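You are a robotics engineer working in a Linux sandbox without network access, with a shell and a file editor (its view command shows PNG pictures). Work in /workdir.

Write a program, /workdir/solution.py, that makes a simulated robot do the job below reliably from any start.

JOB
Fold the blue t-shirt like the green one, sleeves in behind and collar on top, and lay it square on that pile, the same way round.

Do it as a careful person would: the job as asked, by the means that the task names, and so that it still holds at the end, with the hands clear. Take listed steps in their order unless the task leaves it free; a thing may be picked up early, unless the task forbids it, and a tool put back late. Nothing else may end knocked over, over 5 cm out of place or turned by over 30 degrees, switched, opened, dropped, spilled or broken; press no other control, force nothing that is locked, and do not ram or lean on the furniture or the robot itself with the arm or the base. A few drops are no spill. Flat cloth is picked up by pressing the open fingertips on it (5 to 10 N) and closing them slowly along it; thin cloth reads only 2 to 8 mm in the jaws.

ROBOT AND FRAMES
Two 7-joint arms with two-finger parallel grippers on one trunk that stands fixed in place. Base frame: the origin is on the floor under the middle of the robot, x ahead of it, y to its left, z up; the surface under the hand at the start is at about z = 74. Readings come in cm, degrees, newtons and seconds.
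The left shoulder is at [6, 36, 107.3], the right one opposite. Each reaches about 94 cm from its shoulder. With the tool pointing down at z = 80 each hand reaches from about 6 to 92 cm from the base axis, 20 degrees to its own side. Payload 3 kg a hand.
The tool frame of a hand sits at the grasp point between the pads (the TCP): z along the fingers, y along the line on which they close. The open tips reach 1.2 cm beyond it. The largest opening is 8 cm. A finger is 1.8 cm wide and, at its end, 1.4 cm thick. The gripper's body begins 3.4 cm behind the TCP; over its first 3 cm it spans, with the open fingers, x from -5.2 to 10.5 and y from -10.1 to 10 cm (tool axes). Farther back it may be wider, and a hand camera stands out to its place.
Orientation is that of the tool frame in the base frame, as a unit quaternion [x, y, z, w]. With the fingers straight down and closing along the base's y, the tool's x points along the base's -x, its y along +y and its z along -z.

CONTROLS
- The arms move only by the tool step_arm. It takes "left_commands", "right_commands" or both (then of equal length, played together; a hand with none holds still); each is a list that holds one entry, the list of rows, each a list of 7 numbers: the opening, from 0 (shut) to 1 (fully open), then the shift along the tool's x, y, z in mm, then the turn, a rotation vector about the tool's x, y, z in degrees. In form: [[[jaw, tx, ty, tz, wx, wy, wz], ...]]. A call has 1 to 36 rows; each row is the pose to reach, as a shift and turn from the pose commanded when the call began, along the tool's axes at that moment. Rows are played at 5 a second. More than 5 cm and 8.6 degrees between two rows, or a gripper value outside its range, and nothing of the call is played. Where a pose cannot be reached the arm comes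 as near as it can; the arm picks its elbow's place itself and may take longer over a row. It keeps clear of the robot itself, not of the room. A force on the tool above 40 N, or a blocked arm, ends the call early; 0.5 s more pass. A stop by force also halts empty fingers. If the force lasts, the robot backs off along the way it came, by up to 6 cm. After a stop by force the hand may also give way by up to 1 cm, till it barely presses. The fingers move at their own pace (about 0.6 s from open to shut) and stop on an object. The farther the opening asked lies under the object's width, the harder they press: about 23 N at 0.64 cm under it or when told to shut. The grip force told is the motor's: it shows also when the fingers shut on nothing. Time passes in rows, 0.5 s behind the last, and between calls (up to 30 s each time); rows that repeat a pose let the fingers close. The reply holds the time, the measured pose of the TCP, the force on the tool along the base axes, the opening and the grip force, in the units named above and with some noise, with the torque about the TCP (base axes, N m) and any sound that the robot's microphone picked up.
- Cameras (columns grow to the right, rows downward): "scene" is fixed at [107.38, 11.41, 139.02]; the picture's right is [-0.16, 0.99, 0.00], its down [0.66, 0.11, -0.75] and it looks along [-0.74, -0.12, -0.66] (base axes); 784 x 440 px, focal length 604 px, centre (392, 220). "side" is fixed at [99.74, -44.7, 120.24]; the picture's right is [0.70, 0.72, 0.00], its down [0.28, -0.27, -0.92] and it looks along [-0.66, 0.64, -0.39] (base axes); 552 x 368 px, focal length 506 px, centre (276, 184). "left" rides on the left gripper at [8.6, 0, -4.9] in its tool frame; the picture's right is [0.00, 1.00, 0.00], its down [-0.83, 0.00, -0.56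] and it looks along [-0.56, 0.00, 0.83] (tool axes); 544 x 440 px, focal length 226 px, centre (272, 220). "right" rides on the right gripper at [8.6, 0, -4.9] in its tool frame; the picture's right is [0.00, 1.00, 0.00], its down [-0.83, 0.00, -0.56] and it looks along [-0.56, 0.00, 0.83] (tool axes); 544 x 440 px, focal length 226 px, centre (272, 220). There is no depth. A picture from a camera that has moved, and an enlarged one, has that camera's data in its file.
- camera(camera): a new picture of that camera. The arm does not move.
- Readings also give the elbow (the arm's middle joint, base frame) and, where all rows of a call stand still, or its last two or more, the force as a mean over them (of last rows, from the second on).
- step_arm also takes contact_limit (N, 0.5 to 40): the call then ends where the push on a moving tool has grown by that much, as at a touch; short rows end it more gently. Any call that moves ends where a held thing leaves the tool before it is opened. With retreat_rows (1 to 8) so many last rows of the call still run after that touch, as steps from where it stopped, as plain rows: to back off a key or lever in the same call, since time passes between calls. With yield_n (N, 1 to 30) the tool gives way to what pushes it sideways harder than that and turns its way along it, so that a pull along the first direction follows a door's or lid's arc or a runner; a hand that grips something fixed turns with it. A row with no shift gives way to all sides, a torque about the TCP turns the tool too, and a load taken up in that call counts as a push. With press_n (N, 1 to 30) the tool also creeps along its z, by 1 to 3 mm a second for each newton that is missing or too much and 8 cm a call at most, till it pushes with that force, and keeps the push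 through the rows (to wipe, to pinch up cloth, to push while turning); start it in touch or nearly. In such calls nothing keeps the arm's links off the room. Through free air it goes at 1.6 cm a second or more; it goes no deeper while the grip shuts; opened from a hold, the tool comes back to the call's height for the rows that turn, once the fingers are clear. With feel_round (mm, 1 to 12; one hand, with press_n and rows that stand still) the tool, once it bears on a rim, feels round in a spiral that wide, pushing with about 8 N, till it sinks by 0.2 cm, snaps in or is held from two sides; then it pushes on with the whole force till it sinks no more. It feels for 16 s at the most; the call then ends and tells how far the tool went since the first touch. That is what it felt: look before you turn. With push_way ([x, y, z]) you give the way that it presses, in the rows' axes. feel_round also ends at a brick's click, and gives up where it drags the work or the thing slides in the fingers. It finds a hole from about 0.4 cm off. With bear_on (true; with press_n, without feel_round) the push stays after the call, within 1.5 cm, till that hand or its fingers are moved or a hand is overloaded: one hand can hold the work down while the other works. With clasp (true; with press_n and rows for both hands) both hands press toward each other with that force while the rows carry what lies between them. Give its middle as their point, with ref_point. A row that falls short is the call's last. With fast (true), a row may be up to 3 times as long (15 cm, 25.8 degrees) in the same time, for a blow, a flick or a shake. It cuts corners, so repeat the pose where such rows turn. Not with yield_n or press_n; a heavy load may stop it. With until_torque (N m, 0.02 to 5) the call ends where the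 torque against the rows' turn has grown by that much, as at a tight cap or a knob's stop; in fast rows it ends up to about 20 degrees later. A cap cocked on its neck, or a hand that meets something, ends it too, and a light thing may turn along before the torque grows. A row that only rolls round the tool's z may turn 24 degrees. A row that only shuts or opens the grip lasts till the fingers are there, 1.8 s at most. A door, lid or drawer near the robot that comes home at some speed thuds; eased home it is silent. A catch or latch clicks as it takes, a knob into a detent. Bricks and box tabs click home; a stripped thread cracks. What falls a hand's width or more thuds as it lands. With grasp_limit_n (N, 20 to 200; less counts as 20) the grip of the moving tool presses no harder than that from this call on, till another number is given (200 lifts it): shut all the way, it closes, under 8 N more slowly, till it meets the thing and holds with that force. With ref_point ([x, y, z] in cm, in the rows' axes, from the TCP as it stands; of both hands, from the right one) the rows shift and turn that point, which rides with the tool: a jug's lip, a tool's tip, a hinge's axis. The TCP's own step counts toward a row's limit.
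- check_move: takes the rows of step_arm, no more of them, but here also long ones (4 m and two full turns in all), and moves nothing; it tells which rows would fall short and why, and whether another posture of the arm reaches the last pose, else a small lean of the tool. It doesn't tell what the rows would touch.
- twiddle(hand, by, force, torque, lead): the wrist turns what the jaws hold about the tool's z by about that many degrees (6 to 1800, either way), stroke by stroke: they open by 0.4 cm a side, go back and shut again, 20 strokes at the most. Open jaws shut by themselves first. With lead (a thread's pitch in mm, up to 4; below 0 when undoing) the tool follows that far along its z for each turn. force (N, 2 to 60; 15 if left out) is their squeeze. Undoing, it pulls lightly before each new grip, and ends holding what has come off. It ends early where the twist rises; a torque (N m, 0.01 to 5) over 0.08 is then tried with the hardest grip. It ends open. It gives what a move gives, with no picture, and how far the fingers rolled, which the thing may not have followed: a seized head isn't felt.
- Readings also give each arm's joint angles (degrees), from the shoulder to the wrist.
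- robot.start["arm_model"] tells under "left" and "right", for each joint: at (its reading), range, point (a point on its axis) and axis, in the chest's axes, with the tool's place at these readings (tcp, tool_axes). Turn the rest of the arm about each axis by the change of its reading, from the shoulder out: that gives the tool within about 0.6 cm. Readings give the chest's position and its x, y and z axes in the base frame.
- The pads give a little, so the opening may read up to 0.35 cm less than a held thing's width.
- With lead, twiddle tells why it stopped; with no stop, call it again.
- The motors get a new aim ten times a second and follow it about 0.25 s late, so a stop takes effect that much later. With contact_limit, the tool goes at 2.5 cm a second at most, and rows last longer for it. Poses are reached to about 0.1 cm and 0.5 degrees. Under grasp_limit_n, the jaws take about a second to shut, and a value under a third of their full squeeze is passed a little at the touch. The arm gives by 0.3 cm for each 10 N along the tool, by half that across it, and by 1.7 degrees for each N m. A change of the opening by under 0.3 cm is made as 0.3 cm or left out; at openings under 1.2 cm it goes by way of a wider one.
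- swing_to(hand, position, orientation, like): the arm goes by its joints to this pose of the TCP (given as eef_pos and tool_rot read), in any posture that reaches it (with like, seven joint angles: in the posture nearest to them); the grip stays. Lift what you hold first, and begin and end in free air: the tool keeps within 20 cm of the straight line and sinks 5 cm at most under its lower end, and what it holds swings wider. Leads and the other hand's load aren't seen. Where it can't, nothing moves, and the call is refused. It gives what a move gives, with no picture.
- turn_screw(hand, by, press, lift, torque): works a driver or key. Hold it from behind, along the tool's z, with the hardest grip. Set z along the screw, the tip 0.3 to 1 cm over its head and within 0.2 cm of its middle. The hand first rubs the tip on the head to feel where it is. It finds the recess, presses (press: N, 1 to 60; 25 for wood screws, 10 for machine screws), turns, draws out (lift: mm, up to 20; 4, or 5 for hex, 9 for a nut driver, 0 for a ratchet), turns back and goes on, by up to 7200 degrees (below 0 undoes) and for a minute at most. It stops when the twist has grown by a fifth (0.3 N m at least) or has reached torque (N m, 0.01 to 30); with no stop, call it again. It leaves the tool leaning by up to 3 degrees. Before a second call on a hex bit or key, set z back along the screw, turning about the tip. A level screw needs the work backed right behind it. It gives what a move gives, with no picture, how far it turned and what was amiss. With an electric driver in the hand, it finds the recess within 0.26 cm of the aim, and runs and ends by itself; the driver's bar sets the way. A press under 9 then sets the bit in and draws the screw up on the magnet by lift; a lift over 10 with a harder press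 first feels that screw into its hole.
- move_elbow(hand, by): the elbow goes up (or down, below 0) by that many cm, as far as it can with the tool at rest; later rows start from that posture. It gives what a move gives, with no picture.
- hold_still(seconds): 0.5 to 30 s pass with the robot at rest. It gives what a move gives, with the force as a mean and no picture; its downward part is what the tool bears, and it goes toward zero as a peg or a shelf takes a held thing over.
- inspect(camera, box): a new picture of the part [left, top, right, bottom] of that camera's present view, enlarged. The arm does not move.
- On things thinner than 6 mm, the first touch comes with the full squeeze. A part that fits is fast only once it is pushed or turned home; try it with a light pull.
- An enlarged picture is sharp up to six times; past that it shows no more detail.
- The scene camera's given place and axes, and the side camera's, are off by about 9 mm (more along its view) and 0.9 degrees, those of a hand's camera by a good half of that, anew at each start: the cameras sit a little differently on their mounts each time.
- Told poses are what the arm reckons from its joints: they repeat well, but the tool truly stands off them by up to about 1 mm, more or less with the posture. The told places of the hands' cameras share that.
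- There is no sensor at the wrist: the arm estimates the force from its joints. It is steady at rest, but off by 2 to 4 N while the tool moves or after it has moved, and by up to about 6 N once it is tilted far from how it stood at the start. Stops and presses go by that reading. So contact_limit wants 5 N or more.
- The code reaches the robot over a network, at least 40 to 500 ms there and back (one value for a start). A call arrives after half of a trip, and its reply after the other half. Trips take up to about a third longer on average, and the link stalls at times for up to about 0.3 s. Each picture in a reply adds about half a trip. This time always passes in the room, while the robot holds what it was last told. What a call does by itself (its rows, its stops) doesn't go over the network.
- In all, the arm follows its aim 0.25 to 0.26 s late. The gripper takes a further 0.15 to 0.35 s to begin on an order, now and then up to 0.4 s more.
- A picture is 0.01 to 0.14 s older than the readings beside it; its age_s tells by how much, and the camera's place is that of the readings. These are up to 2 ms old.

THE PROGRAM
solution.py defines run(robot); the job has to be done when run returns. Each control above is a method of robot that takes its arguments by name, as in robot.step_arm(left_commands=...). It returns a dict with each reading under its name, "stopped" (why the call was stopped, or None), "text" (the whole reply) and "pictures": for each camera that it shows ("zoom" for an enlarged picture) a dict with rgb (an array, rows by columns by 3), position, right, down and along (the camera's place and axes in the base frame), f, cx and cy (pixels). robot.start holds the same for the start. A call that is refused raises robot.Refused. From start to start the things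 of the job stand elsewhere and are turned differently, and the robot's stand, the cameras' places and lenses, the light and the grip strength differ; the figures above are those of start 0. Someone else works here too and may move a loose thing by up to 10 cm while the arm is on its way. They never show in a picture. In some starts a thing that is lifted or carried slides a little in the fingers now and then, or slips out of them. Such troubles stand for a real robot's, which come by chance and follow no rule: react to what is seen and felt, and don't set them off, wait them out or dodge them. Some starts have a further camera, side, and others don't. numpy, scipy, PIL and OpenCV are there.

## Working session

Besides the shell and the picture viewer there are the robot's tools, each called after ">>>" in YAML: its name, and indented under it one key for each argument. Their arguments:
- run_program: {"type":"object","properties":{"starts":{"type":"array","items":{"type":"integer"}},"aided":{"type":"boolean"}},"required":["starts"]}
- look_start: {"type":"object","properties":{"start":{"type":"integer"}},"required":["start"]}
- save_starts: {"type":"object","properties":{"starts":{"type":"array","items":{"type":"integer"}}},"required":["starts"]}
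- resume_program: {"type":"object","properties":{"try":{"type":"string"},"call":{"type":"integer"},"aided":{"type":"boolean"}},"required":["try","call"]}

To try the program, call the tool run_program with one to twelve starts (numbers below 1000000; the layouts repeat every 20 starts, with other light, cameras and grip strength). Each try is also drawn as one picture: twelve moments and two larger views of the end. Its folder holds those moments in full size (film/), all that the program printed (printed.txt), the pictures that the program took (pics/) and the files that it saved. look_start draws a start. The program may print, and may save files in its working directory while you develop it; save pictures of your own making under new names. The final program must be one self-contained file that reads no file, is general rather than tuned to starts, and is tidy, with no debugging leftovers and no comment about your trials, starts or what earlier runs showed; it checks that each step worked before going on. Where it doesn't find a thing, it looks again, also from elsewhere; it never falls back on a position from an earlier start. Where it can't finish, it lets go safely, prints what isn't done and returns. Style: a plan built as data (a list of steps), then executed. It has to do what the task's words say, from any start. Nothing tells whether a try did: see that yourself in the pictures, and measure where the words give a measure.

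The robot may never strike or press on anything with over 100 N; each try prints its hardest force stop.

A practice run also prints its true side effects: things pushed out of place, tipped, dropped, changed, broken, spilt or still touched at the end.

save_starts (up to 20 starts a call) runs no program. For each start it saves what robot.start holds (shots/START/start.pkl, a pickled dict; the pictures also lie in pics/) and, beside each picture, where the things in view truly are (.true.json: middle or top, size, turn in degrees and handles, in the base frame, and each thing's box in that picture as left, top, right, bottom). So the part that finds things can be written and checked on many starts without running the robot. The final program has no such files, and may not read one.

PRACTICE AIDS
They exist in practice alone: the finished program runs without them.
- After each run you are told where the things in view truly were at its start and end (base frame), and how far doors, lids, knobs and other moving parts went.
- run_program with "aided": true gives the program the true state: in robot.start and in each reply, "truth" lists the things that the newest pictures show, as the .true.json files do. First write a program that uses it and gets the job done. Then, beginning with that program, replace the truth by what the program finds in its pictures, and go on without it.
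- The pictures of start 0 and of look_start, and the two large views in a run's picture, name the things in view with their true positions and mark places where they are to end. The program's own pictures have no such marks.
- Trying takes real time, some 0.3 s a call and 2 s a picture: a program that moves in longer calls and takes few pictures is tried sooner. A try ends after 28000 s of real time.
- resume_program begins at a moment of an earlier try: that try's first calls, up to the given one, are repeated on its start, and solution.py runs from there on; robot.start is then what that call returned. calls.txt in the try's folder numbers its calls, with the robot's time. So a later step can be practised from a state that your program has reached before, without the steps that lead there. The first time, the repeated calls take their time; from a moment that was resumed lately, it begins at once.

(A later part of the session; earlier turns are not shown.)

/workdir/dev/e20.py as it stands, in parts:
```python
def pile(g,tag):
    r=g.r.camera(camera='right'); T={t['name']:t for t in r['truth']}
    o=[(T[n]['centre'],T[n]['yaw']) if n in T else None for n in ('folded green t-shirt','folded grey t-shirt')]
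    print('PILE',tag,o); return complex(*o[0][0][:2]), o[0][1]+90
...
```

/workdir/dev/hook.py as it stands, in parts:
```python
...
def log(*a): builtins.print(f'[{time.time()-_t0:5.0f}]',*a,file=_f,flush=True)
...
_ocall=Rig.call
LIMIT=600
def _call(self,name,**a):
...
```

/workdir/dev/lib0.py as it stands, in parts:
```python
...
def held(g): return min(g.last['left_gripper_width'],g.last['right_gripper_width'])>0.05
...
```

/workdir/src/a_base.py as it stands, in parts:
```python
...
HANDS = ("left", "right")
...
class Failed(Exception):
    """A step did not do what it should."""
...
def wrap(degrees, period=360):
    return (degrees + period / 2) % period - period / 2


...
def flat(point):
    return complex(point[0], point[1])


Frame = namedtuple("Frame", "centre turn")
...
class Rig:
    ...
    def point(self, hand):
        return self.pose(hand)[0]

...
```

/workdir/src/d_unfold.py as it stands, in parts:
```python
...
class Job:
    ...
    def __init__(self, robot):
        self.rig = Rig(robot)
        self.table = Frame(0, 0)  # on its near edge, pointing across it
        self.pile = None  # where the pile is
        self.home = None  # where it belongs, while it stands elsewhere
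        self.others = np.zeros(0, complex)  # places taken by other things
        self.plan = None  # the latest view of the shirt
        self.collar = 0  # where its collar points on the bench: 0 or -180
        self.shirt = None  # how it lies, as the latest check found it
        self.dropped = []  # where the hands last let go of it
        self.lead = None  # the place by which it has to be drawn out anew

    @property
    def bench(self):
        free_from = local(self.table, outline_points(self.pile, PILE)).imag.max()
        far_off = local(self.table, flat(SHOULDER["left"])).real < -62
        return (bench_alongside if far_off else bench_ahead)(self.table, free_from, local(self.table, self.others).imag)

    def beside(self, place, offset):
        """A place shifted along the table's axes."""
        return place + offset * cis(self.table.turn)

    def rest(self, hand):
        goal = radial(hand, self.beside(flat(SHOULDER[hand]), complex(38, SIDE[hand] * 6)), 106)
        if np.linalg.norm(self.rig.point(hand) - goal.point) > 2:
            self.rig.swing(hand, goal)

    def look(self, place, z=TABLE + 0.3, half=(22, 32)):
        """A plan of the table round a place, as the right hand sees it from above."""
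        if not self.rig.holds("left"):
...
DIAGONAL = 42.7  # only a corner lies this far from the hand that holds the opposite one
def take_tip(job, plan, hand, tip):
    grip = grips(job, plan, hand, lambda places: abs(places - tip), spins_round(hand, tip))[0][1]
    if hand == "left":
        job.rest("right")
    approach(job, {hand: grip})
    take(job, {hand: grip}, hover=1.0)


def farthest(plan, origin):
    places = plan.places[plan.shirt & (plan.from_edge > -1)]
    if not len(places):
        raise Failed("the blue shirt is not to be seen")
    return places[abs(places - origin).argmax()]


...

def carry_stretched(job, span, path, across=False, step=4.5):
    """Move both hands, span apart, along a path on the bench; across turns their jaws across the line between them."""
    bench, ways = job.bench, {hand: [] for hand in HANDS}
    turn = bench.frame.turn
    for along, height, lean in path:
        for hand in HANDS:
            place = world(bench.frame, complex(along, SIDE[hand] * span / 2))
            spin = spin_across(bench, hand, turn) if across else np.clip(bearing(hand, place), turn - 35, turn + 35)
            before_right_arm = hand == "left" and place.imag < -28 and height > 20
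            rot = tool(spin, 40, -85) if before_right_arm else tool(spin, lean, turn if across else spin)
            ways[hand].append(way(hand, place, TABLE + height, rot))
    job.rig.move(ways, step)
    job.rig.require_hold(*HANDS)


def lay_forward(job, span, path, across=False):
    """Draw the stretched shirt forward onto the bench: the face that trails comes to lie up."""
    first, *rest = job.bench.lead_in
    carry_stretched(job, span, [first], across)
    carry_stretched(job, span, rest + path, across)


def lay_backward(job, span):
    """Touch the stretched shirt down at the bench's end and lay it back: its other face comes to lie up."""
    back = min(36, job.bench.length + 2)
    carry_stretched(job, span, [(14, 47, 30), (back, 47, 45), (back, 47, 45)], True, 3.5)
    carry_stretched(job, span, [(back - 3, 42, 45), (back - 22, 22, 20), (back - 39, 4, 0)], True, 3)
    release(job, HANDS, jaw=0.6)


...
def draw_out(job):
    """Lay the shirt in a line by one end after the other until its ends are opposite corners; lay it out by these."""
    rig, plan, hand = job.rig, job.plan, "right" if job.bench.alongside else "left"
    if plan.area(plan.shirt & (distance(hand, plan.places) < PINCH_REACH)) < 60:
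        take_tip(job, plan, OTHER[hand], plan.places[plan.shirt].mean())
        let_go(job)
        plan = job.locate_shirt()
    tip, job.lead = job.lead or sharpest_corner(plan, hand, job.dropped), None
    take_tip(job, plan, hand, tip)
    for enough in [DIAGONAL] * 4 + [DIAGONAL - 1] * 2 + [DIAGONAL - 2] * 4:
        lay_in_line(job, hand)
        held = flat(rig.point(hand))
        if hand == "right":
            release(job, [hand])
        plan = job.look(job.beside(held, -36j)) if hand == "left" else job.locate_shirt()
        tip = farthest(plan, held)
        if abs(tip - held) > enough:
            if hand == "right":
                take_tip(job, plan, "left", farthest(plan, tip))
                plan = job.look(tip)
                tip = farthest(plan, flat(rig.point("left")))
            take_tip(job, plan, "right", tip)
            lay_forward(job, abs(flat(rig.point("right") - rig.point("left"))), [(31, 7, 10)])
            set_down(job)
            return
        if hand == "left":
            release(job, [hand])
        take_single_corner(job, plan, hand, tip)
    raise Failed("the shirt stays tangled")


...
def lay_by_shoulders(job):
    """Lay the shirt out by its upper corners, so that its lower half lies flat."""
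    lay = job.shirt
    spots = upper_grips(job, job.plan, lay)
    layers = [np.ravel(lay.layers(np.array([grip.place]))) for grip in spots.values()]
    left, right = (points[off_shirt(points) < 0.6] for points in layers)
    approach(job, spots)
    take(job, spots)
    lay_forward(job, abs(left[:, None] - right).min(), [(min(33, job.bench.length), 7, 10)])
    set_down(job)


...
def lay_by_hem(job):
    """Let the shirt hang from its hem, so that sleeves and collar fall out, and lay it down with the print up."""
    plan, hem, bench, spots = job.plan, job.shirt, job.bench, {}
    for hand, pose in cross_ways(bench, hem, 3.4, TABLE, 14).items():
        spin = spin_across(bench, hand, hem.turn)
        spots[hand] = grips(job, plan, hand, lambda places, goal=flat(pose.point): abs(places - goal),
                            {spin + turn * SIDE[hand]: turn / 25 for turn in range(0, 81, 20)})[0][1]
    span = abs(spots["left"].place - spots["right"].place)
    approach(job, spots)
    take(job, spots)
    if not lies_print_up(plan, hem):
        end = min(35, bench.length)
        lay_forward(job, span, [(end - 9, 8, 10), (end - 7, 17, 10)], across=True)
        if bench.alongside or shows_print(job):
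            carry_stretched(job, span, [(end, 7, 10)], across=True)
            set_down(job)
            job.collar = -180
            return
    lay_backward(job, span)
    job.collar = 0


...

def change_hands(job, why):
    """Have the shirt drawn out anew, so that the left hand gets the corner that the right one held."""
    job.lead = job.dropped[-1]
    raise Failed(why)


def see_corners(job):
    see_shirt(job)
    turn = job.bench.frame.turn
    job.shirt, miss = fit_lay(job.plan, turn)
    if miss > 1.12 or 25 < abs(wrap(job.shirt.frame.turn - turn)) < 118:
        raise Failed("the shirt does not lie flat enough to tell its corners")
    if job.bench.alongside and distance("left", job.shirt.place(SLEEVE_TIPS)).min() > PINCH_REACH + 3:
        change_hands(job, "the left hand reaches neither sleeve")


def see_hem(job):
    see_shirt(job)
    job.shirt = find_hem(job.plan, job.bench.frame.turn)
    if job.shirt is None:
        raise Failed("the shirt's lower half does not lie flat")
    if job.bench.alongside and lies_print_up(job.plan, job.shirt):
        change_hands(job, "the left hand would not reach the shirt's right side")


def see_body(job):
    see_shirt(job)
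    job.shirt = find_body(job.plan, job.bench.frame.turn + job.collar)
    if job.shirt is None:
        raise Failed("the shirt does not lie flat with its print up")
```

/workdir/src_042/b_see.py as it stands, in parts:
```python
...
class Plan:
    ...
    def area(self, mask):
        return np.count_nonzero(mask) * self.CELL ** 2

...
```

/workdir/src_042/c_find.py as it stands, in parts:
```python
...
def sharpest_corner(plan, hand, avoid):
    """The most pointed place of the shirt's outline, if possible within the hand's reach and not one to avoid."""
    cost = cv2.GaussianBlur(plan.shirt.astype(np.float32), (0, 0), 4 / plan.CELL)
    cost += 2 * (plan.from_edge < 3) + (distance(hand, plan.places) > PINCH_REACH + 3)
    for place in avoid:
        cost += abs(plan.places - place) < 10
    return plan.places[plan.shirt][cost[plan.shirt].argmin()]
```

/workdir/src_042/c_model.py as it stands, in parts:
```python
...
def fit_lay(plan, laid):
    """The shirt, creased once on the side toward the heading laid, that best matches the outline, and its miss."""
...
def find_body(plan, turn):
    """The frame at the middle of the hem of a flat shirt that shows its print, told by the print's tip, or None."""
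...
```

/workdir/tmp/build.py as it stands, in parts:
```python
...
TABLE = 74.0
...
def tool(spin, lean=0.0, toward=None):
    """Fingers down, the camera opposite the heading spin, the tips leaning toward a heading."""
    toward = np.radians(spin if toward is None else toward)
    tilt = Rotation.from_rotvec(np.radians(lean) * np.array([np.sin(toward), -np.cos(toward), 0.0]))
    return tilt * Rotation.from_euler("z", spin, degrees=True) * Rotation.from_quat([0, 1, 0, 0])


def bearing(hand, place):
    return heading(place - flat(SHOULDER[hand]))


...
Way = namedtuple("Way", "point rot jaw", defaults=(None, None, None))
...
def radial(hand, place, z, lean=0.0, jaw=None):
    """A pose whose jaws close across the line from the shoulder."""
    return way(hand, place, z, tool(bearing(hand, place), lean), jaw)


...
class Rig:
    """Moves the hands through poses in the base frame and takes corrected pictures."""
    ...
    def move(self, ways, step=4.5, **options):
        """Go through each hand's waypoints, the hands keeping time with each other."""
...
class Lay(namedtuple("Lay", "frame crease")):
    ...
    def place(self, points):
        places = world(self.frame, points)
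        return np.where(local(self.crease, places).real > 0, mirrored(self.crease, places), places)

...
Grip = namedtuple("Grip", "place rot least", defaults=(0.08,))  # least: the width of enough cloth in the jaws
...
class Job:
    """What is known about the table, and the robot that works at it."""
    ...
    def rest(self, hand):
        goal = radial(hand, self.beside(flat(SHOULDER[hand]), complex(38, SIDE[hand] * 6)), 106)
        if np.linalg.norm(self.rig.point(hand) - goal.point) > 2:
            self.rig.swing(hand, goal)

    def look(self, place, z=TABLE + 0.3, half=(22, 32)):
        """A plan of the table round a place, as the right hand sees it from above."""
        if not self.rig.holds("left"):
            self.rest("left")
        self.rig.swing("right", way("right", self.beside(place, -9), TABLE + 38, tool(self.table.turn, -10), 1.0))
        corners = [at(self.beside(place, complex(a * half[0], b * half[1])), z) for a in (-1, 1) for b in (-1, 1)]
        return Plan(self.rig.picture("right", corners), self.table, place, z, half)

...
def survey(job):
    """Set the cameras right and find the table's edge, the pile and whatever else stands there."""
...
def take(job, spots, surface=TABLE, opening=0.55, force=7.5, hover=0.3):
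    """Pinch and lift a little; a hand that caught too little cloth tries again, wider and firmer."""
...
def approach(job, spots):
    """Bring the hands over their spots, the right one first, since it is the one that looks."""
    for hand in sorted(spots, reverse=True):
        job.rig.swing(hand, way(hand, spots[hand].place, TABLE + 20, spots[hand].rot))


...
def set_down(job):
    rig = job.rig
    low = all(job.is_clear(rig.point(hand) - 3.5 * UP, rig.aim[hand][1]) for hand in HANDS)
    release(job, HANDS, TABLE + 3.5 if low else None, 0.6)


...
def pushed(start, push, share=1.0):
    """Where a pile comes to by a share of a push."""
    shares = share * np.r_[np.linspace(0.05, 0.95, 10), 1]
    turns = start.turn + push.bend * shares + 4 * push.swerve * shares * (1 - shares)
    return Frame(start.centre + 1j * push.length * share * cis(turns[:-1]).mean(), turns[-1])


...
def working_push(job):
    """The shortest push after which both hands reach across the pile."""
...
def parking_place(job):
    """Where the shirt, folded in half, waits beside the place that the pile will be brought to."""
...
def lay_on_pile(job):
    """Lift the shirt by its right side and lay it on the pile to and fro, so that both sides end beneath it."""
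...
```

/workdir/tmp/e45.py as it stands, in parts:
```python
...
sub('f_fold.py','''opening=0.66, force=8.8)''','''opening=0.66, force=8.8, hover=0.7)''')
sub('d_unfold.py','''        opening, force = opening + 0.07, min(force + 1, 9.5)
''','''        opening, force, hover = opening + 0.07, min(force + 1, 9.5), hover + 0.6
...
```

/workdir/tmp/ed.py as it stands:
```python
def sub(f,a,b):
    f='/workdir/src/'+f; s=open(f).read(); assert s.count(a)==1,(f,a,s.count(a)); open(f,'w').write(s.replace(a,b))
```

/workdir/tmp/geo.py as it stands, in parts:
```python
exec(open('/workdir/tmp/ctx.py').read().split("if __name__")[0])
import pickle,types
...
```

```bash
cd /workdir && cat > tmp/e46.py <<'EOF'
import sys; sys.path.insert(0,'/workdir/tmp')
from ed import sub
F='d_unfold.py'
sub(F,'''        self.dropped = []  # where the hands last let go of it
''','''        self.laid = 0  # the heading along which it was last laid out
        self.dropped = []  # where the hands last let go of it
''')
sub(F,'''    def beside(self, place, offset):''','''    @property
    def corner_bench(self):
        """The bench for the shirt held by opposite corners: short as it then is, it can always cross the edge."""
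        bench = self.bench
        if not bench.alongside:
            return bench
        return bench._replace(frame=Frame(self.beside(bench.frame.centre, -14.2 + 1.3j), self.table.turn + 50),
                              lead_in=[(10, 46, 30), (-5, 40, 25), (-7, 26, 15), (3, 9, 10)])

    def beside(self, place, offset):''')
sub(F,'''def carry_stretched(job, span, path, across=False, step=4.5):
    """Move both hands, span apart, along a path on the bench; across turns their jaws across the line between them."""
    bench, ways = job.bench, {hand: [] for hand in HANDS}
    turn = bench.frame.turn
''','''def carry_stretched(job, bench, span, path, across=False, step=4.5):
    """Move both hands, span apart, along a path on a bench; across turns their jaws across the line between them."""
    ways = {hand: [] for hand in HANDS}
    job.laid = turn = bench.frame.turn
''')
sub(F,'''def lay_forward(job, span, path, across=False):
    """Draw the stretched shirt forward onto the bench: the face that trails comes to lie up."""
    first, *rest = job.bench.lead_in
    carry_stretched(job, span, [first], across)
    carry_stretched(job, span, rest + path, across)


def lay_backward(job, span):
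    """Touch the stretched shirt down at the bench's end and lay it back: its other face comes to lie up."""
    back = min(36, job.bench.length + 2)
    carry_stretched(job, span, [(14, 47, 30), (back, 47, 45), (back, 47, 45)], True, 3.5)
    carry_stretched(job, span, [(back - 3, 42, 45), (back - 22, 22, 20), (back - 39, 4, 0)], True, 3)
''','''def lay_forward(job, bench, span, path, across=False):
    """Draw the stretched shirt forward onto a bench: the face that trails comes to lie up."""
    first, *rest = bench.lead_in
    carry_stretched(job, bench, span, [first], across)
    carry_stretched(job, bench, span, rest + path, across)


def lay_backward(job, bench, span):
    """Touch the stretched shirt down at a bench's end and lay it back: its other face comes to lie up."""
    back = min(36, bench.length + 2)
    carry_stretched(job, bench, span, [(14, 47, 30), (back, 47, 45), (back, 47, 45)], True, 3.5)
    carry_stretched(job, bench, span, [(back - 3, 42, 45), (back - 22, 22, 20), (back - 39, 4, 0)], True, 3)
''')
sub(F,'''lay_forward(job, abs(flat(rig.point("right") - rig.point("left"))), [(31, 7, 10)])''','''lay_forward(job, job.corner_bench, abs(flat(rig.point("right") - rig.point("left"))), [(31, 7, 10)])''')
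sub(F,'''lay_forward(job, abs(left[:, None] - right).min(),''','''lay_forward(job, job.bench, abs(left[:, None] - right).min(),''')
sub(F,'''lay_forward(job, span, [(end - 9''','''lay_forward(job, bench, span, [(end - 9''')
sub(F,'''carry_stretched(job, span, [(end, 7, 10)]''','''carry_stretched(job, bench, span, [(end, 7, 10)]''')
sub(F,'''    lay_backward(job, span)
    job.collar = 0''','''    lay_backward(job, bench, span)
    job.collar = 0''')
sub(F,'''def change_hands(job, why):
    """Have the shirt drawn out anew, so that the left hand gets the corner that the right one held."""
    job.lead = job.dropped[-1]
    raise Failed(why)
''','''def change_hands(job, corner, why):
    """Have the shirt drawn out anew, so that the left hand gets a corner from the right one's side."""
    job.lead = corner
    raise Failed(why)
''')
sub(F,'''    turn = job.bench.frame.turn
    job.shirt, miss = fit_lay(job.plan, turn)
    if miss > 1.12 or 25 < abs(wrap(job.shirt.frame.turn - turn)) < 118:''','''    job.shirt, miss = fit_lay(job.plan, job.laid)
    if miss > 1.12 or 25 < abs(wrap(job.shirt.frame.turn - job.laid)) < 118:''')
sub(F,'''change_hands(job, "the left hand reaches neither sleeve")''','''change_hands(job, job.dropped[-1], "the left hand reaches neither sleeve")''')
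sub(F,'''change_hands(job, "the left hand would not reach the shirt's right side")''','''change_hands(job, job.dropped[-1], "the left hand would not reach the shirt's right side")''')
sub(F,'''    job.shirt = find_body(job.plan, job.bench.frame.turn + job.collar)
''','''    if job.bench.alongside and job.plan.area(job.plan.print) < 5:
        change_hands(job, farthest(job.plan, job.dropped[0]), "the shirt lies with its back up")
    job.shirt = find_body(job.plan, job.bench.frame.turn + job.collar)
''')
sub(F,'''    tip, job.lead = job.lead or sharpest_corner(plan, hand, job.dropped), None
    take_tip(job, plan, hand, tip)
    for enough in [DIAGONAL] * 4 + [DIAGONAL - 1] * 2 + [DIAGONAL - 2] * 4:
''','''    lead, job.lead = job.lead, None
    take_tip(job, plan, hand, lead or sharpest_corner(plan, hand, job.dropped))
    for enough in [DIAGONAL - 2 * bool(lead)] + [DIAGONAL] * 3 + [DIAGONAL - 1] * 2 + [DIAGONAL - 2] * 4:
''')
EOF
python3 tmp/e46.py; cat dev/dry.py; cat tmp/mock.py | head -70
```

```text
import os
def at(place, z): return np.array([place.real, place.imag, max(z,TABLE+10)], float)
def _pinch(self, hands, *a): self.move({hand: [Way(jaw=0.0)] for hand in hands})
Rig.pinch=_pinch; Rig.require_hold=lambda *a:None; Rig.width=lambda self,h:0.7
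Job.is_clear=lambda *a:True
def run(robot):
  try:
    job=Job(robot); survey(job); b=job.bench; variant=int(os.getcwd().split('start')[-1])//20 if 'start' in os.getcwd() else int(np.random.randint(4)); log('VARIANT',variant,os.getcwd())
    def attempt(name,f):
        log('TRY',name)
        try: f()
        except Failed:
            with suppress(Failed): job.rig.move({'left':[radial('left',complex(50,0),120)]})
            for h in HANDS:
                with suppress(Failed): job.rest(h)
    def hem(along,turn):
        spots={h:Grip(flat(p.point),p.rot) for h,p in cross_ways(b,Frame(world(b.frame,along),b.frame.turn+turn),3.4,TABLE+2,14).items()}
        approach(job,spots); take(job,spots)
    def two(l,r):
        spots={h:Grip(p,tool(bearing(h,p))) for h,p in (('left',l),('right',r))}
        approach(job,spots); take(job,spots)
    def lays():
        attempt('diag',lambda:(two(59-22j,58-62j),lay_forward(job,40+variant*2,[(31,7,10)]),set_down(job)))
        job.look(b.view)
        attempt('shoulders',lambda:(two(59-18j,60-48j),lay_forward(job,30+variant*2,[(33,7,10)]),set_down(job)))
        job.look(b.view)
        attempt('hem',lambda:(hem(-7+variant,6-4*variant),lay_forward(job, 28, [(24, 8, 10), (26, 17, 10)], across=True),carry_stretched(job,28,[(33,7,10)],True),set_down(job)))
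    def folds():
        job.collar=-180; job.shirt=Frame(world(b.frame,35),b.frame.turn-180+6-4*variant)
        job.look(b.view)
        attempt('half',lambda:fold_in_half(job))
        park=parking_place(job); job.look(park.centre)
        home=job.pile
        attempt('push',lambda:push_pile(job,working_push(job)))
        job.shirt=Frame(park.centre,park.turn+6-4*variant)
        job.look(job.pile.centre)
        attempt('pile',lambda:lay_on_pile(job))
        job.look(job.pile.centre); job.home=home
        attempt('return',lambda:return_pile(job))
    for f in ((lays,folds) if variant%2 else (folds,lays)): f()
  except Exception: log(traceback.format_exc())
import sys,glob,pickle,re,numpy as np,os
from scipy.spatial.transform import Rotation as R
src=sys.argv[1] if len(sys.argv)>1 else '/workdir/solution.py'
os.makedirs('/tmp/mockrun',exist_ok=True); os.chdir('/tmp/mockrun')
def make(seq,runname,short=False):
    G={'__name__':'sol'}; exec(open(src).read(),G)
    pic=lambda n: pickle.load(open(f'/workdir/runs/{runname}/p{n:03d}.pkl','rb'))
    class Robot:
        class Refused(Exception): pass
        def __init__(s):
            s.s=dict(clock=0,stopped=None,text='')
            for h,y in (('left',24),('right',-20)):
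                s.s.update({h+'_eef_pos':[58,y,106],h+'_tool_rot':[0,1,0,0],h+'_gripper_width':8.0,h+'_force':[0,0,0],h+'_joint angles':[0]*7})
            s.start=dict(s.s,pictures={'left':pic(1),'right':pic(2)})
        def step_arm(s,**a):
            for h in ('left','right'):
                if h+'_commands' in a:
                    rows=np.array(a[h+'_commands'][0]); assert 1<=len(rows)<=36 and (rows[:,0]>=0).all() and (rows[:,0]<=1).all(),rows
                    d=np.diff(np.r_[np.zeros((1,7)),rows],axis=0); assert np.linalg.norm(d[:,1:4],axis=1).max()<=50
                    r=R.from_quat(s.s[h+'_tool_rot']); row=rows[-1]
                    s.s[h+'_eef_pos']=(np.array(s.s[h+'_eef_pos'])+r.apply(row[1:4]/10)).tolist()
                    s.s[h+'_tool_rot']=(r*R.from_rotvec(row[4:],degrees=True)).as_quat().tolist()
                    s.s[h+'_gripper_width']=8*row[0] if row[0]>0 else (s.s[h+'_gripper_width'] if s.s[h+'_gripper_width']<1 else np.random.choice([0.0,0.4,0.54,0.54,0.54,0.7]))
            s.s['clock']+=2; return dict(s.s)
        def swing_to(s,hand,position,orientation,like):
            s.s[hand+'_eef_pos']=position; s.s[hand+'_tool_rot']=orientation; return dict(s.s)
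        def hold_still(s,seconds): return dict(s.s)
        def check_move(s,**a): return dict(text='ok')
        def _p(s):
            f=sys._getframe(); names=[]
            while f: names.append(f.f_code.co_name); f=f.f_back
            for k in seq:
                if k in names:
                    v=seq[k]; n=v.pop(0) if len(v)>1 else v[0]; return pic(n)
            raise KeyError(names)
        def camera(s,camera): return dict(pictures={camera:s._p()})
        def inspect(s,camera,box): return dict(pictures={'zoom':s._p()})
    G['mount_error']=lambda v:(np.zeros(3),0.0)
    G['run'](Robot())
    if os.path.exists('log.txt'): print(''.join(l for l in open('log.txt') if re.search('STEP|FAILED|SEE (retreat|shows|fold)|Trace|Error|File|END',l)))
np.random.seed(int(sys.argv[2]) if len(sys.argv)>2 else 0)
make(dict(locate_pile=[19,21],clear_pile=[11],survey=[1,2],shows_print=[8],see_corners=[6,15],see_hem=[7,16],see_body=[8,17],see_both=[20],see_half=[18],see_neat=[22],see_home=[23],take_single_corner=[13],draw_out=[4,5],see_shirt=[3]),'033_start39')
make(dict(locate_pile=[52,54],clear_pile=[13],survey=[1,2],shows_print=[50],see_corners=[48],see_hem=[49],see_body=[50],see_both=[53],see_half=[51],see_neat=[53],see_home=[53],take_single_corner=[45],draw_out=[4,7],see_shirt=[3]),'033_start32')
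```

```bash
cd /workdir && cat src/[a-f]_*.py dev/hook.py > tmp/build.py && python3 tmp/mock.py /workdir/tmp/build.py 2>&1 | tail -12 | cut -c1-160
cat > dev/dry4.py <<'EOF'

import os
def at(place, z): return np.array([place.real, place.imag, max(z,TABLE+10)], float)
def _pinch(self, hands, *a): self.move({hand: [Way(jaw=0.0)] for hand in hands})
Rig.pinch=_pinch; Rig.require_hold=lambda *a:None; Rig.width=lambda self,h:0.7
Job.is_clear=lambda *a:True
def run(robot):
  try:
    job=Job(robot); survey(job); b=job.bench; n=int(os.getcwd().split('start')[-1]); variant=n//20; log('VARIANT',variant,os.getcwd())
    def attempt(name,f):
        log('TRY',name)
        try: f()
        except Failed:
            with suppress(Failed): job.rig.move({'left':[radial('left',complex(50,0),120)]})
            for h in HANDS:
                with suppress(Failed): job.rest(h)
    def two(l,r):
        spots={h:Grip(p,tool(bearing(h,p))) for h,p in (('left',l),('right',r))}
        approach(job,spots); take(job,spots)
    if n%20==11:
        attempt('diag',lambda:(two(59-22j,58-62j),lay_forward(job,job.corner_bench,40+variant*4,[(31,7,10)]),set_down(job)))
        job.look(b.view)
        l,r=[(45-38j,66-56j),(63-16j,44-40j),(42-30j,65-60j)][variant]
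        attempt('shoulders',lambda:(two(l,r),lay_forward(job,b,32+variant*2,[(33,7,10)]),set_down(job)))
    else:
        job.collar=-180*(variant%2); job.pile=pushed(job.pile,working_push(job)); job.shirt=parking_place(job)
        job.rest('left'); job.look(job.pile.centre)
        attempt('pile',lambda:lay_on_pile(job))
        job.look(job.pile.centre)
  except Exception: log(traceback.format_exc())
EOF
cat src/[a-f]_*.py dev/hook.py dev/dry4.py > solution.py
```

```text
[   15] SEE retreat 1
[   15] STEP draw the shirt out by two opposite corners
[   16] STEP lay it out by its shoulders
[   16] STEP lay it out by its hem with the print up
[   16] SEE shows_print True
[   16] STEP fold it in half
[   16] STEP bring the pile within reach of both hands
[   16] STEP lay the shirt on the pile with the sleeves behind
[   16] SEE fold_faults ['its front does not show']
[   16] FAILED see_neat<run<run the shirt does not lie neatly on the pile: its front does not show
[   16] END
```

>>> run_program:
  starts: [11,31,51,1,21,9,29,15,35,25]

```text
start 11: the program ran to its end; ended at 59 s after 32 calls; force stops 0; side effects: none; picture: runs/044_start11/film.png
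truly, at the start (base frame, cm): blue t-shirt middle [50.5, -47.7, 76.6], its own corners (two of the hem, then the upper outer ends) [[50.6, -49.6, 74.1], [54.4, -44.1, 74.1], [56.8, -40.6, 74.5], [46.5, -56.8, 74.1]], the middle of its top edge [60.9, -42.9, 74.1], 24% lying open; folded green t-shirt middle [21.7, -77.9, 77.1], turned -119.0 degrees; folded grey t-shirt middle [23.2, -77.7, 75.0], turned -122.0 degrees
truly, at the end (base frame, cm): blue t-shirt middle [50.5, -47.7, 76.6], its own corners (two of the hem, then the upper outer ends) [[50.6, -49.6, 74.1], [54.4, -44.1, 74.1], [56.8, -40.6, 74.5], [46.5, -56.8, 74.1]], the middle of its top edge [60.9, -42.9, 74.1], 24% lying open; folded green t-shirt middle [21.7, -77.9, 77.1], turned -119.0 degrees; folded grey t-shirt middle [23.2, -77.7, 75.0], turned -122.0 degrees; wooden peg middle [40.7, -86.6, 74.8], turned -55.0 degrees

start 31: the program ran to its end; ended at 68 s after 39 calls; force stops 0; side effects: none; picture: runs/044_start31/film.png
truly, at the start (base frame, cm): blue t-shirt middle [50.4, -47.7, 76.6], its own corners (two of the hem, then the upper outer ends) [[50.6, -49.6, 74.1], [54.4, -44.1, 74.1], [56.8, -40.7, 74.5], [46.5, -56.8, 74.1]], the middle of its top edge [60.9, -42.9, 74.1], 24% lying open; folded green t-shirt middle [21.6, -77.9, 77.1], turned -119.0 degrees; folded grey t-shirt middle [23.1, -77.7, 75.0], turned -122.0 degrees; wooden peg middle [40.6, -86.6, 74.8], turned -55.0 degrees
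truly, at the end (base frame, cm): blue t-shirt middle [50.4, -47.7, 76.6], its own corners (two of the hem, then the upper outer ends) [[50.6, -49.6, 74.1], [54.4, -44.1, 74.1], [56.8, -40.7, 74.5], [46.5, -56.8, 74.1]], the middle of its top edge [60.9, -42.9, 74.1], 24% lying open; tub middle [88.7, -31.5, 76.5], turned -135.0 degrees

start 51: the program ran to its end; ended at 63 s after 39 calls; force stops 0; side effects: none; picture: runs/044_start51/film.png
truly, at the start (base frame, cm): blue t-shirt middle [50.4, -47.7, 76.6], its own corners (two of the hem, then the upper outer ends) [[50.6, -49.6, 74.1], [54.4, -44.1, 74.1], [56.8, -40.7, 74.5], [46.5, -56.8, 74.1]], the middle of its top edge [60.9, -42.9, 74.1], 24% lying open
truly, at the end (base frame, cm): blue t-shirt middle [50.4, -47.7, 76.6], its own corners (two of the hem, then the upper outer ends) [[50.6, -49.6, 74.1], [54.4, -44.1, 74.1], [56.8, -40.7, 74.5], [46.5, -56.8, 74.1]], the middle of its top edge [60.9, -42.9, 74.1], 24% lying open; tub middle [88.7, -31.5, 76.5], turned -135.0 degrees

start 1: the program ran to its end; ended at 56 s after 41 calls; force stops 0; side effects: none; picture: runs/044_start1/film.png
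truly, at the start (base frame, cm): blue t-shirt middle [68.4, 0.3, 76.6], its own corners (two of the hem, then the upper outer ends) [[70.2, -0.2, 74.1], [66.5, 5.3, 74.1], [64.1, 8.8, 74.5], [75.5, -6.6, 74.1]], the middle of its top edge [67.6, 11.8, 74.1], 24% lying open; folded green t-shirt middle [69.9, -35.4, 77.1], turned -66.0 degrees; folded grey t-shirt middle [70.6, -34.7, 75.0], turned -68.0 degrees; wooden peg middle [90.0, -27.5, 74.8], turned -10.0 degrees; tub middle [85.0, 45.5, 76.5], turned -90.0 degrees
truly, at the end (base frame, cm): blue t-shirt middle [68.4, 0.3, 76.6], its own corners (two of the hem, then the upper outer ends) [[70.2, -0.2, 74.1], [66.5, 5.3, 74.1], [64.1, 8.8, 74.5], [75.5, -6.6, 74.1]], the middle of its top edge [67.6, 11.8, 74.1], 24% lying open; folded green t-shirt middle [69.9, -35.4, 77.1], turned -66.0 degrees; folded grey t-shirt middle [70.6, -34.7, 75.0], turned -68.0 degrees

start 21: the program ran to its end; ended at 62 s after 42 calls; force stops 0; side effects: none; picture: runs/044_start21/film.png
truly, at the start (base frame, cm): blue t-shirt middle [68.4, 0.3, 76.6], its own corners (two of the hem, then the upper outer ends) [[70.2, -0.2, 74.1], [66.5, 5.3, 74.1], [64.1, 8.8, 74.5], [75.5, -6.6, 74.1]], the middle of its top edge [67.6, 11.8, 74.1], 24% lying open; folded green t-shirt middle [69.9, -35.4, 77.1], turned -66.0 degrees; folded grey t-shirt middle [70.6, -34.7, 75.0], turned -68.0 degrees
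truly, at the end (base frame, cm): blue t-shirt middle [68.4, 0.3, 76.6], its own corners (two of the hem, then the upper outer ends) [[70.2, -0.2, 74.1], [66.5, 5.3, 74.1], [64.1, 8.8, 74.5], [75.5, -6.6, 74.1]], the middle of its top edge [67.6, 11.8, 74.1], 24% lying open; folded green t-shirt middle [69.9, -35.4, 77.1], turned -66.0 degrees; folded grey t-shirt middle [70.6, -34.7, 75.0], turned -68.0 degrees

start 9: the program ran to its end; ended at 60 s after 41 calls; force stops 0; side effects: none; picture: runs/044_start9/film.png
truly, at the start (base frame, cm): blue t-shirt middle [71.2, -7.7, 76.6], its own corners (two of the hem, then the upper outer ends) [[72.6, -9.0, 74.1], [71.7, -2.4, 74.1], [71.1, 1.8, 74.5], [74.5, -17.1, 74.1]], the middle of its top edge [75.7, 2.9, 74.1], 24% lying open; folded green t-shirt middle [68.8, -48.3, 77.1], turned -106.0 degrees; folded grey t-shirt middle [69.8, -48.2, 75.0], turned -109.0 degrees; tub middle [85.0, 30.5, 76.5], turned -90.0 degrees
truly, at the end (base frame, cm): blue t-shirt middle [71.2, -7.7, 76.6], its own corners (two of the hem, then the upper outer ends) [[72.6, -9.0, 74.1], [71.7, -2.4, 74.1], [71.1, 1.8, 74.5], [74.5, -17.1, 74.1]], the middle of its top edge [75.7, 2.9, 74.1], 24% lying open; folded green t-shirt middle [68.8, -48.3, 77.1], turned -106.0 degrees; folded grey t-shirt middle [69.8, -48.2, 75.0], turned -109.0 degrees

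start 29: the program ran to its end; ended at 65 s after 42 calls; force stops 0; side effects: none; picture: runs/044_start29/film.png
truly, at the start (base frame, cm): blue t-shirt middle [71.2, -7.7, 76.6], its own corners (two of the hem, then the upper outer ends) [[72.6, -9.0, 74.1], [71.7, -2.4, 74.1], [71.1, 1.8, 74.5], [74.5, -17.1, 74.1]], the middle of its top edge [75.7, 2.9, 74.1], 24% lying open; folded green t-shirt middle [68.8, -48.3, 77.1], turned -106.0 degrees; folded grey t-shirt middle [69.8, -48.2, 75.0], turned -109.0 degrees; tub middle [85.0, 30.5, 76.5], turned -90.0 degrees
truly, at the end (base frame, cm): blue t-shirt middle [71.2, -7.7, 76.6], its own corners (two of the hem, then the upper outer ends) [[72.6, -9.0, 74.1], [71.7, -2.4, 74.1], [71.1, 1.8, 74.5], [74.5, -17.1, 74.1]], the middle of its top edge [75.7, 2.9, 74.1], 24% lying open; folded green t-shirt middle [68.8, -48.3, 77.1], turned -106.0 degrees; folded grey t-shirt middle [69.8, -48.2, 75.0], turned -109.0 degrees

start 15: the program ran to its end; ended at 64 s after 41 calls; force stops 0; side effects: none; picture: runs/044_start15/film.png
truly, at the start (base frame, cm): blue t-shirt middle [72.9, -0.2, 76.6], its own corners (two of the hem, then the upper outer ends) [[74.6, -1.2, 74.1], [72.2, 5.1, 74.1], [70.6, 9.0, 74.5], [78.2, -8.5, 74.1]], the middle of its top edge [74.8, 11.1, 74.1], 24% lying open; folded green t-shirt middle [72.8, -34.4, 77.1], turned -90.0 degrees; folded grey t-shirt middle [73.8, -34.1, 75.0], turned -93.0 degrees
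truly, at the end (base frame, cm): blue t-shirt middle [72.9, -0.2, 76.6], its own corners (two of the hem, then the upper outer ends) [[74.6, -1.2, 74.1], [72.2, 5.1, 74.1], [70.6, 9.0, 74.5], [78.2, -8.5, 74.1]], the middle of its top edge [74.8, 11.1, 74.1], 24% lying open; folded green t-shirt middle [72.8, -34.4, 77.1], turned -90.0 degrees; folded grey t-shirt middle [73.8, -34.1, 75.0], turned -93.0 degrees

start 35: the program ran to its end; ended at 64 s after 42 calls; force stops 0; side effects: none; picture: runs/044_start35/film.png
truly, at the start (base frame, cm): blue t-shirt middle [72.9, -0.2, 76.6], its own corners (two of the hem, then the upper outer ends) [[74.6, -1.1, 74.1], [72.2, 5.1, 74.1], [70.6, 9.0, 74.5], [78.2, -8.5, 74.1]], the middle of its top edge [74.8, 11.2, 74.1], 24% lying open; folded green t-shirt middle [72.8, -34.4, 77.1], turned -90.0 degrees; folded grey t-shirt middle [73.8, -34.1, 75.0], turned -93.0 degrees
truly, at the end (base frame, cm): blue t-shirt middle [72.9, -0.2, 76.6], its own corners (two of the hem, then the upper outer ends) [[74.6, -1.1, 74.1], [72.2, 5.1, 74.1], [70.6, 9.0, 74.5], [78.2, -8.5, 74.1]], the middle of its top edge [74.8, 11.2, 74.1], 24% lying open; folded green t-shirt middle [72.8, -34.4, 77.1], turned -90.0 degrees; folded grey t-shirt middle [73.8, -34.1, 75.0], turned -93.0 degrees

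start 25: the program ran to its end; ended at 62 s after 42 calls; force stops 0; side effects: none; picture: runs/044_start25/film.png
truly, at the start (base frame, cm): blue t-shirt middle [68.2, 16.9, 76.6], its own corners (two of the hem, then the upper outer ends) [[70.1, 16.7, 74.1], [65.3, 21.4, 74.1], [62.3, 24.4, 74.5], [76.5, 11.5, 74.1]], the middle of its top edge [65.2, 28.0, 74.1], 24% lying open; folded green t-shirt middle [66.4, -16.7, 77.1], turned -92.0 degrees; folded grey t-shirt middle [67.4, -16.6, 75.0], turned -94.0 degrees; wooden peg middle [90.0, -22.5, 74.8], turned -10.0 degrees; tub middle [85.0, 50.5, 76.5], turned -90.0 degrees
truly, at the end (base frame, cm): blue t-shirt middle [68.2, 16.9, 76.6], its own corners (two of the hem, then the upper outer ends) [[70.1, 16.7, 74.1], [65.3, 21.4, 74.1], [62.3, 24.4, 74.5], [76.5, 11.5, 74.1]], the middle of its top edge [65.2, 28.0, 74.1], 24% lying open; folded green t-shirt middle [66.4, -16.7, 77.1], turned -92.0 degrees; folded grey t-shirt middle [67.4, -16.6, 75.0], turned -94.0 degrees
```

```bash
cd /workdir; for d in runs/044_start*; do echo $d $(grep -h "FOLLOW\|FAILED\|Traceback" $d/log.txt | cut -c8-150 | tr '\n' ';'); done; grep "carry_st\|take<" runs/044_start51/log.txt | cut -c1-220;  grep "lay_on_pile" runs/044_start21/log.txt | cut -c1-220
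```

```text
runs/044_start1 FOLLOW True; FOLLOW False; FOLLOW True;
runs/044_start11 FAILED take<two<attempt a hand fell short of its pose;
runs/044_start15 FOLLOW True; FOLLOW False; FOLLOW True;
runs/044_start21 FOLLOW True; FOLLOW False; FOLLOW True;
runs/044_start25 FOLLOW True; FOLLOW False; FOLLOW True;
runs/044_start29 FOLLOW True; FOLLOW False; FOLLOW True;
runs/044_start31
runs/044_start35 FOLLOW True; FOLLOW False; FOLLOW True;
runs/044_start51
runs/044_start9 FOLLOW True; FOLLOW False; FOLLOW True;
[   24] 22s step_ take<two<attempt l:[59.0,-22.0,84.0]F[2,0,-1]w4.45q[46,62,3,55,-3,63,1] r:[58.0,-62.0,84.0]F[-1,-2,-1]w4.35q[-43,27,16,120,-14,34,9] 
[   25] 22s step_ take<two<attempt l:[59.0,-22.0,84.0]F[2,0,0]w4.45q[46,62,3,55,-3,63,1] r:[58.0,-62.0,84.0]F[0,-1,-2]w4.35q[-43,27,16,120,-14,34,9] 
[   26] 24s step_ _pinch<take<two l:[59.0,-22.0,84.0]F[2,0,0]w0.00q[46,62,3,55,-3,63,1] r:[58.0,-62.0,84.0]F[0,-1,-2]w0.00q[-43,27,16,120,-14,34,9] 
[   27] 25s step_ take<two<attempt l:[59.0,-22.0,84.0]F[2,0,0]w0.00q[46,62,3,55,-3,63,1] r:[58.0,-62.0,84.0]F[0,-1,-1]w0.00q[-43,27,16,120,-14,34,9] 
[   30] 28s step_ carry_stretched<lay_forward<attempt l:[47.9,-13.1,120.0]F[1,0,-1]w0.00q[51,0,0,110,-15,43,30] r:[51.9,-61.0,119.9]F[-1,-2,1]w0.00q[-47,-24,17,134,11,39,-8] 
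[   37] 33s step_ carry_stretched<lay_forward<attempt l:[68.8,-11.4,83.9]F[0,0,0]w0.00q[34,55,5,72,-7,44,11] r:[72.8,-59.3,84.0]F[1,-3,0]w0.00q[-28,41,10,98,-12,32,8] 
[   58] 50s step_ take<two<attempt l:[42.0,-30.0,84.0]F[1,1,-1]w4.37q[55,53,9,72,-9,56,4] r:[65.0,-60.0,83.9]F[2,-1,1]w4.40q[-50,38,30,106,-27,42,17] 
[   59] 50s step_ take<two<attempt l:[42.0,-30.0,84.0]F[1,0,0]w4.37q[55,53,9,72,-9,56,4] r:[65.0,-60.0,84.0]F[2,-1,1]w4.40q[-50,38,30,106,-27,42,16] 
[   61] 52s step_ _pinch<take<two l:[42.0,-30.0,84.0]F[1,0,0]w0.00q[55,53,9,72,-9,56,4] r:[65.0,-60.0,84.0]F[2,-1,1]w0.00q[-50,38,30,106,-27,42,16] 
[   62] 53s step_ take<two<attempt l:[42.0,-30.0,84.0]F[1,0,0]w0.00q[55,53,9,72,-9,56,4] r:[65.0,-60.0,84.0]F[2,-1,1]w0.00q[-50,38,30,106,-27,42,16] 
[   65] 56s step_ carry_stretched<lay_forward<attempt l:[45.6,-28.6,121.9]F[0,1,0]w0.00q[45,18,13,86,22,42,48] r:[68.1,-56.6,122.0]F[1,-4,0]w0.00q[-60,16,48,85,-9,75,-17] 
[   72] 61s step_ carry_stretched<lay_forward<attempt l:[63.4,-14.2,84.0]F[1,0,0]w0.00q[47,51,-7,77,-2,45,49] r:[86.1,-42.2,84.0]F[0,-2,0]w0.00q[-22,63,29,63,-30,51,4] 
[   19] 17s swing swing<take_tuck_line<lay_on_pile l:[68.0,29.3,100.0]F[-1,2,-2]w7.99q[-28,21,38,107,-15,58,-154] 
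[   22] 20s swing swing<take_tuck_line<lay_on_pile r:[49.5,5.4,100.0]F[2,0,0]w7.99q[18,9,29,124,-39,36,75] 
[   23] 22s step_ take_tuck_line<lay_on_pile<attempt l:[74.8,17.3,88.1]F[1,1,-1]w7.99q[-10,47,33,85,-28,57,-150] 
[   25] 23s step_ take<take_tuck_line<lay_on_pile l:[74.9,17.4,84.1]F[1,2,0]w5.31q[-9,50,31,85,-29,53,-150] r:[58.5,17.4,84.0]F[0,0,2]w5.31q[30,49,21,87,-56,40,85] 
[   26] 24s step_ take<take_tuck_line<lay_on_pile l:[74.9,17.4,84.1]F[0,4,-1]w5.31q[-9,50,31,85,-29,53,-150] r:[58.5,17.4,84.0]F[1,0,1]w5.31q[30,49,21,88,-56,40,85] 
[   29] 26s step_ take<take_tuck_line<lay_on_pile l:[74.9,17.3,84.1]F[1,4,0]w0.00q[-9,50,31,85,-29,53,-150] r:[58.5,17.4,84.0]F[1,0,1]w0.00q[30,49,21,88,-56,40,85] 
[   39] 35s step_ lay_on_pile<attempt<run l:[57.8,-27.3,113.4]F[-1,2,-1]w0.00q[53,34,1,71,-30,46,74] r:[74.3,-27.4,113.1]F[1,0,0]w0.00q[-45,50,78,76,-36,84,-154] 
[   44] 38s hold_ lay_on_pile<attempt<run 
[   52] 45s step_ lay_on_pile<attempt<run l:[57.8,-30.6,84.3]F[-1,1,-2]w0.00q[56,65,-2,56,-35,43,80] r:[74.2,-30.4,83.9]F[0,-1,1]w0.00q[-39,60,56,91,-55,60,-147] 
[   57] 47s step_ lay_on_pile<attempt<run l:[57.8,-31.8,84.2]F[-1,3,1]w3.21q[57,66,-4,55,-36,39,83] r:[74.2,-31.7,83.9]F[0,0,1]w3.21q[-40,59,56,92,-55,60,-148] 
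[   61] 50s step_ release<lay_on_pile<attempt l:[57.8,-31.7,94.5]F[2,2,0]w3.21q[57,56,-2,59,-34,45,79] r:[74.3,-31.7,93.8]F[0,0,0]w3.21q[-44,52,63,91,-49,68,-150] 
[   65] 52s step_ lay_on_pile<attempt<run l:[45.2,-2.9,100.1]F[1,2,0]w3.21q[50,0,-3,134,-34,32,74] 
```

```bash
cd /workdir && grep -A8 "TRY shoulders" runs/044_start11/log.txt | cut -c1-420;  grep -A8 "TRY shoulders" runs/044_start31/log.txt | cut -c1-250
```

```text
[   48] TRY shoulders
[   50] 45s swing swing<approach<two r:[66.0,-56.0,94.1]F[0,1,2]w8.00q[-54,28,39,107,-22,53,14] 
[   54] 48s swing swing<approach<two l:[45.0,-38.0,94.0]F[2,0,0]w4.84q[62,56,1,56,-1,52,0] 
[   55] 50s step_ take<two<attempt l:[45.0,-38.0,89.0]F[1,0,0]w4.54q[62,74,1,28,-1,70,0] r:[66.0,-56.0,87.3]F[-1,0,1]w5.60q[-50,35,34,108,-27,46,17]  left hand out of reach, approached as far as the arm can: row 2 (row 2: the arm is stretched; short by 1.7 cm and 3.0 degrees)
[   55] FAILED take<two<attempt a hand fell short of its pose
[   60] 54s step_ attempt<run<<module> l:[50.0,-0.1,120.1]F[0,0,-2]w4.54q[45,1,-6,98,0,81,0] 
[   63] 56s swing swing<rest<attempt l:[37.1,13.3,106.0]F[2,-1,0]w4.54q[36,-28,0,148,0,60,0] 
[   66] 58s swing swing<rest<attempt r:[28.6,-67.2,106.1]F[2,-3,0]w5.60q[-55,-28,1,148,1,60,-1] 
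[   57] TRY shoulders
[   58] 46s swing swing<approach<two r:[44.0,-40.0,94.0]F[1,0,-1]w7.96q[-58,-26,56,156,32,43,-23] 
[   62] 49s swing swing<approach<two l:[63.0,-16.0,94.0]F[0,1,0]w4.77q[45,50,-4,61,3,68,-1] 
[   63] 51s step_ take<two<attempt l:[63.0,-16.0,84.0]F[0,2,1]w4.48q[44,58,-3,63,3,60,-1] r:[44.0,-39.9,84.0]F[-2,0,0]w4.44q[-77,7,67,159,-20,20,14] 
[   64] 52s step_ take<two<attempt l:[63.0,-16.0,84.0]F[1,1,1]w4.48q[44,58,-3,63,3,60,-1] r:[44.0,-40.0,84.0]F[-1,1,0]w4.44q[-77,7,67,159,-20,20,14] 
[   66] 54s step_ _pinch<take<two l:[63.0,-16.0,84.0]F[1,1,0]w0.00q[44,58,-3,63,3,60,-1] r:[44.0,-40.0,84.0]F[-1,1,0]w0.00q[-77,7,67,159,-20,19,14] 
[   67] 54s step_ take<two<attempt l:[63.0,-16.0,84.0]F[1,1,0]w0.00q[44,58,-3,63,3,60,-1] r:[44.0,-40.0,84.0]F[-1,0,0]w0.00q[-77,7,67,159,-20,19,14] 
[   71] 58s step_ carry_stretched<lay_forward<attempt l:[46.9,-28.8,122.1]F[1,1,-1]w0.00q[50,20,5,83,25,44,46] r:[68.2,-55.4,122.1]F[-2,0,0]w0.00q[-69,20,62,84,-15,76,-12] 
[   73] FILM 5 scene
```

```bash
cd /workdir && sed -i 's/^LIMIT=600/LIMIT=4500/' dev/hook.py && cat src/[a-f]_*.py dev/hook.py > solution.py && rm -rf src_045 && cp -r src src_045
```

```text
(no output)
```

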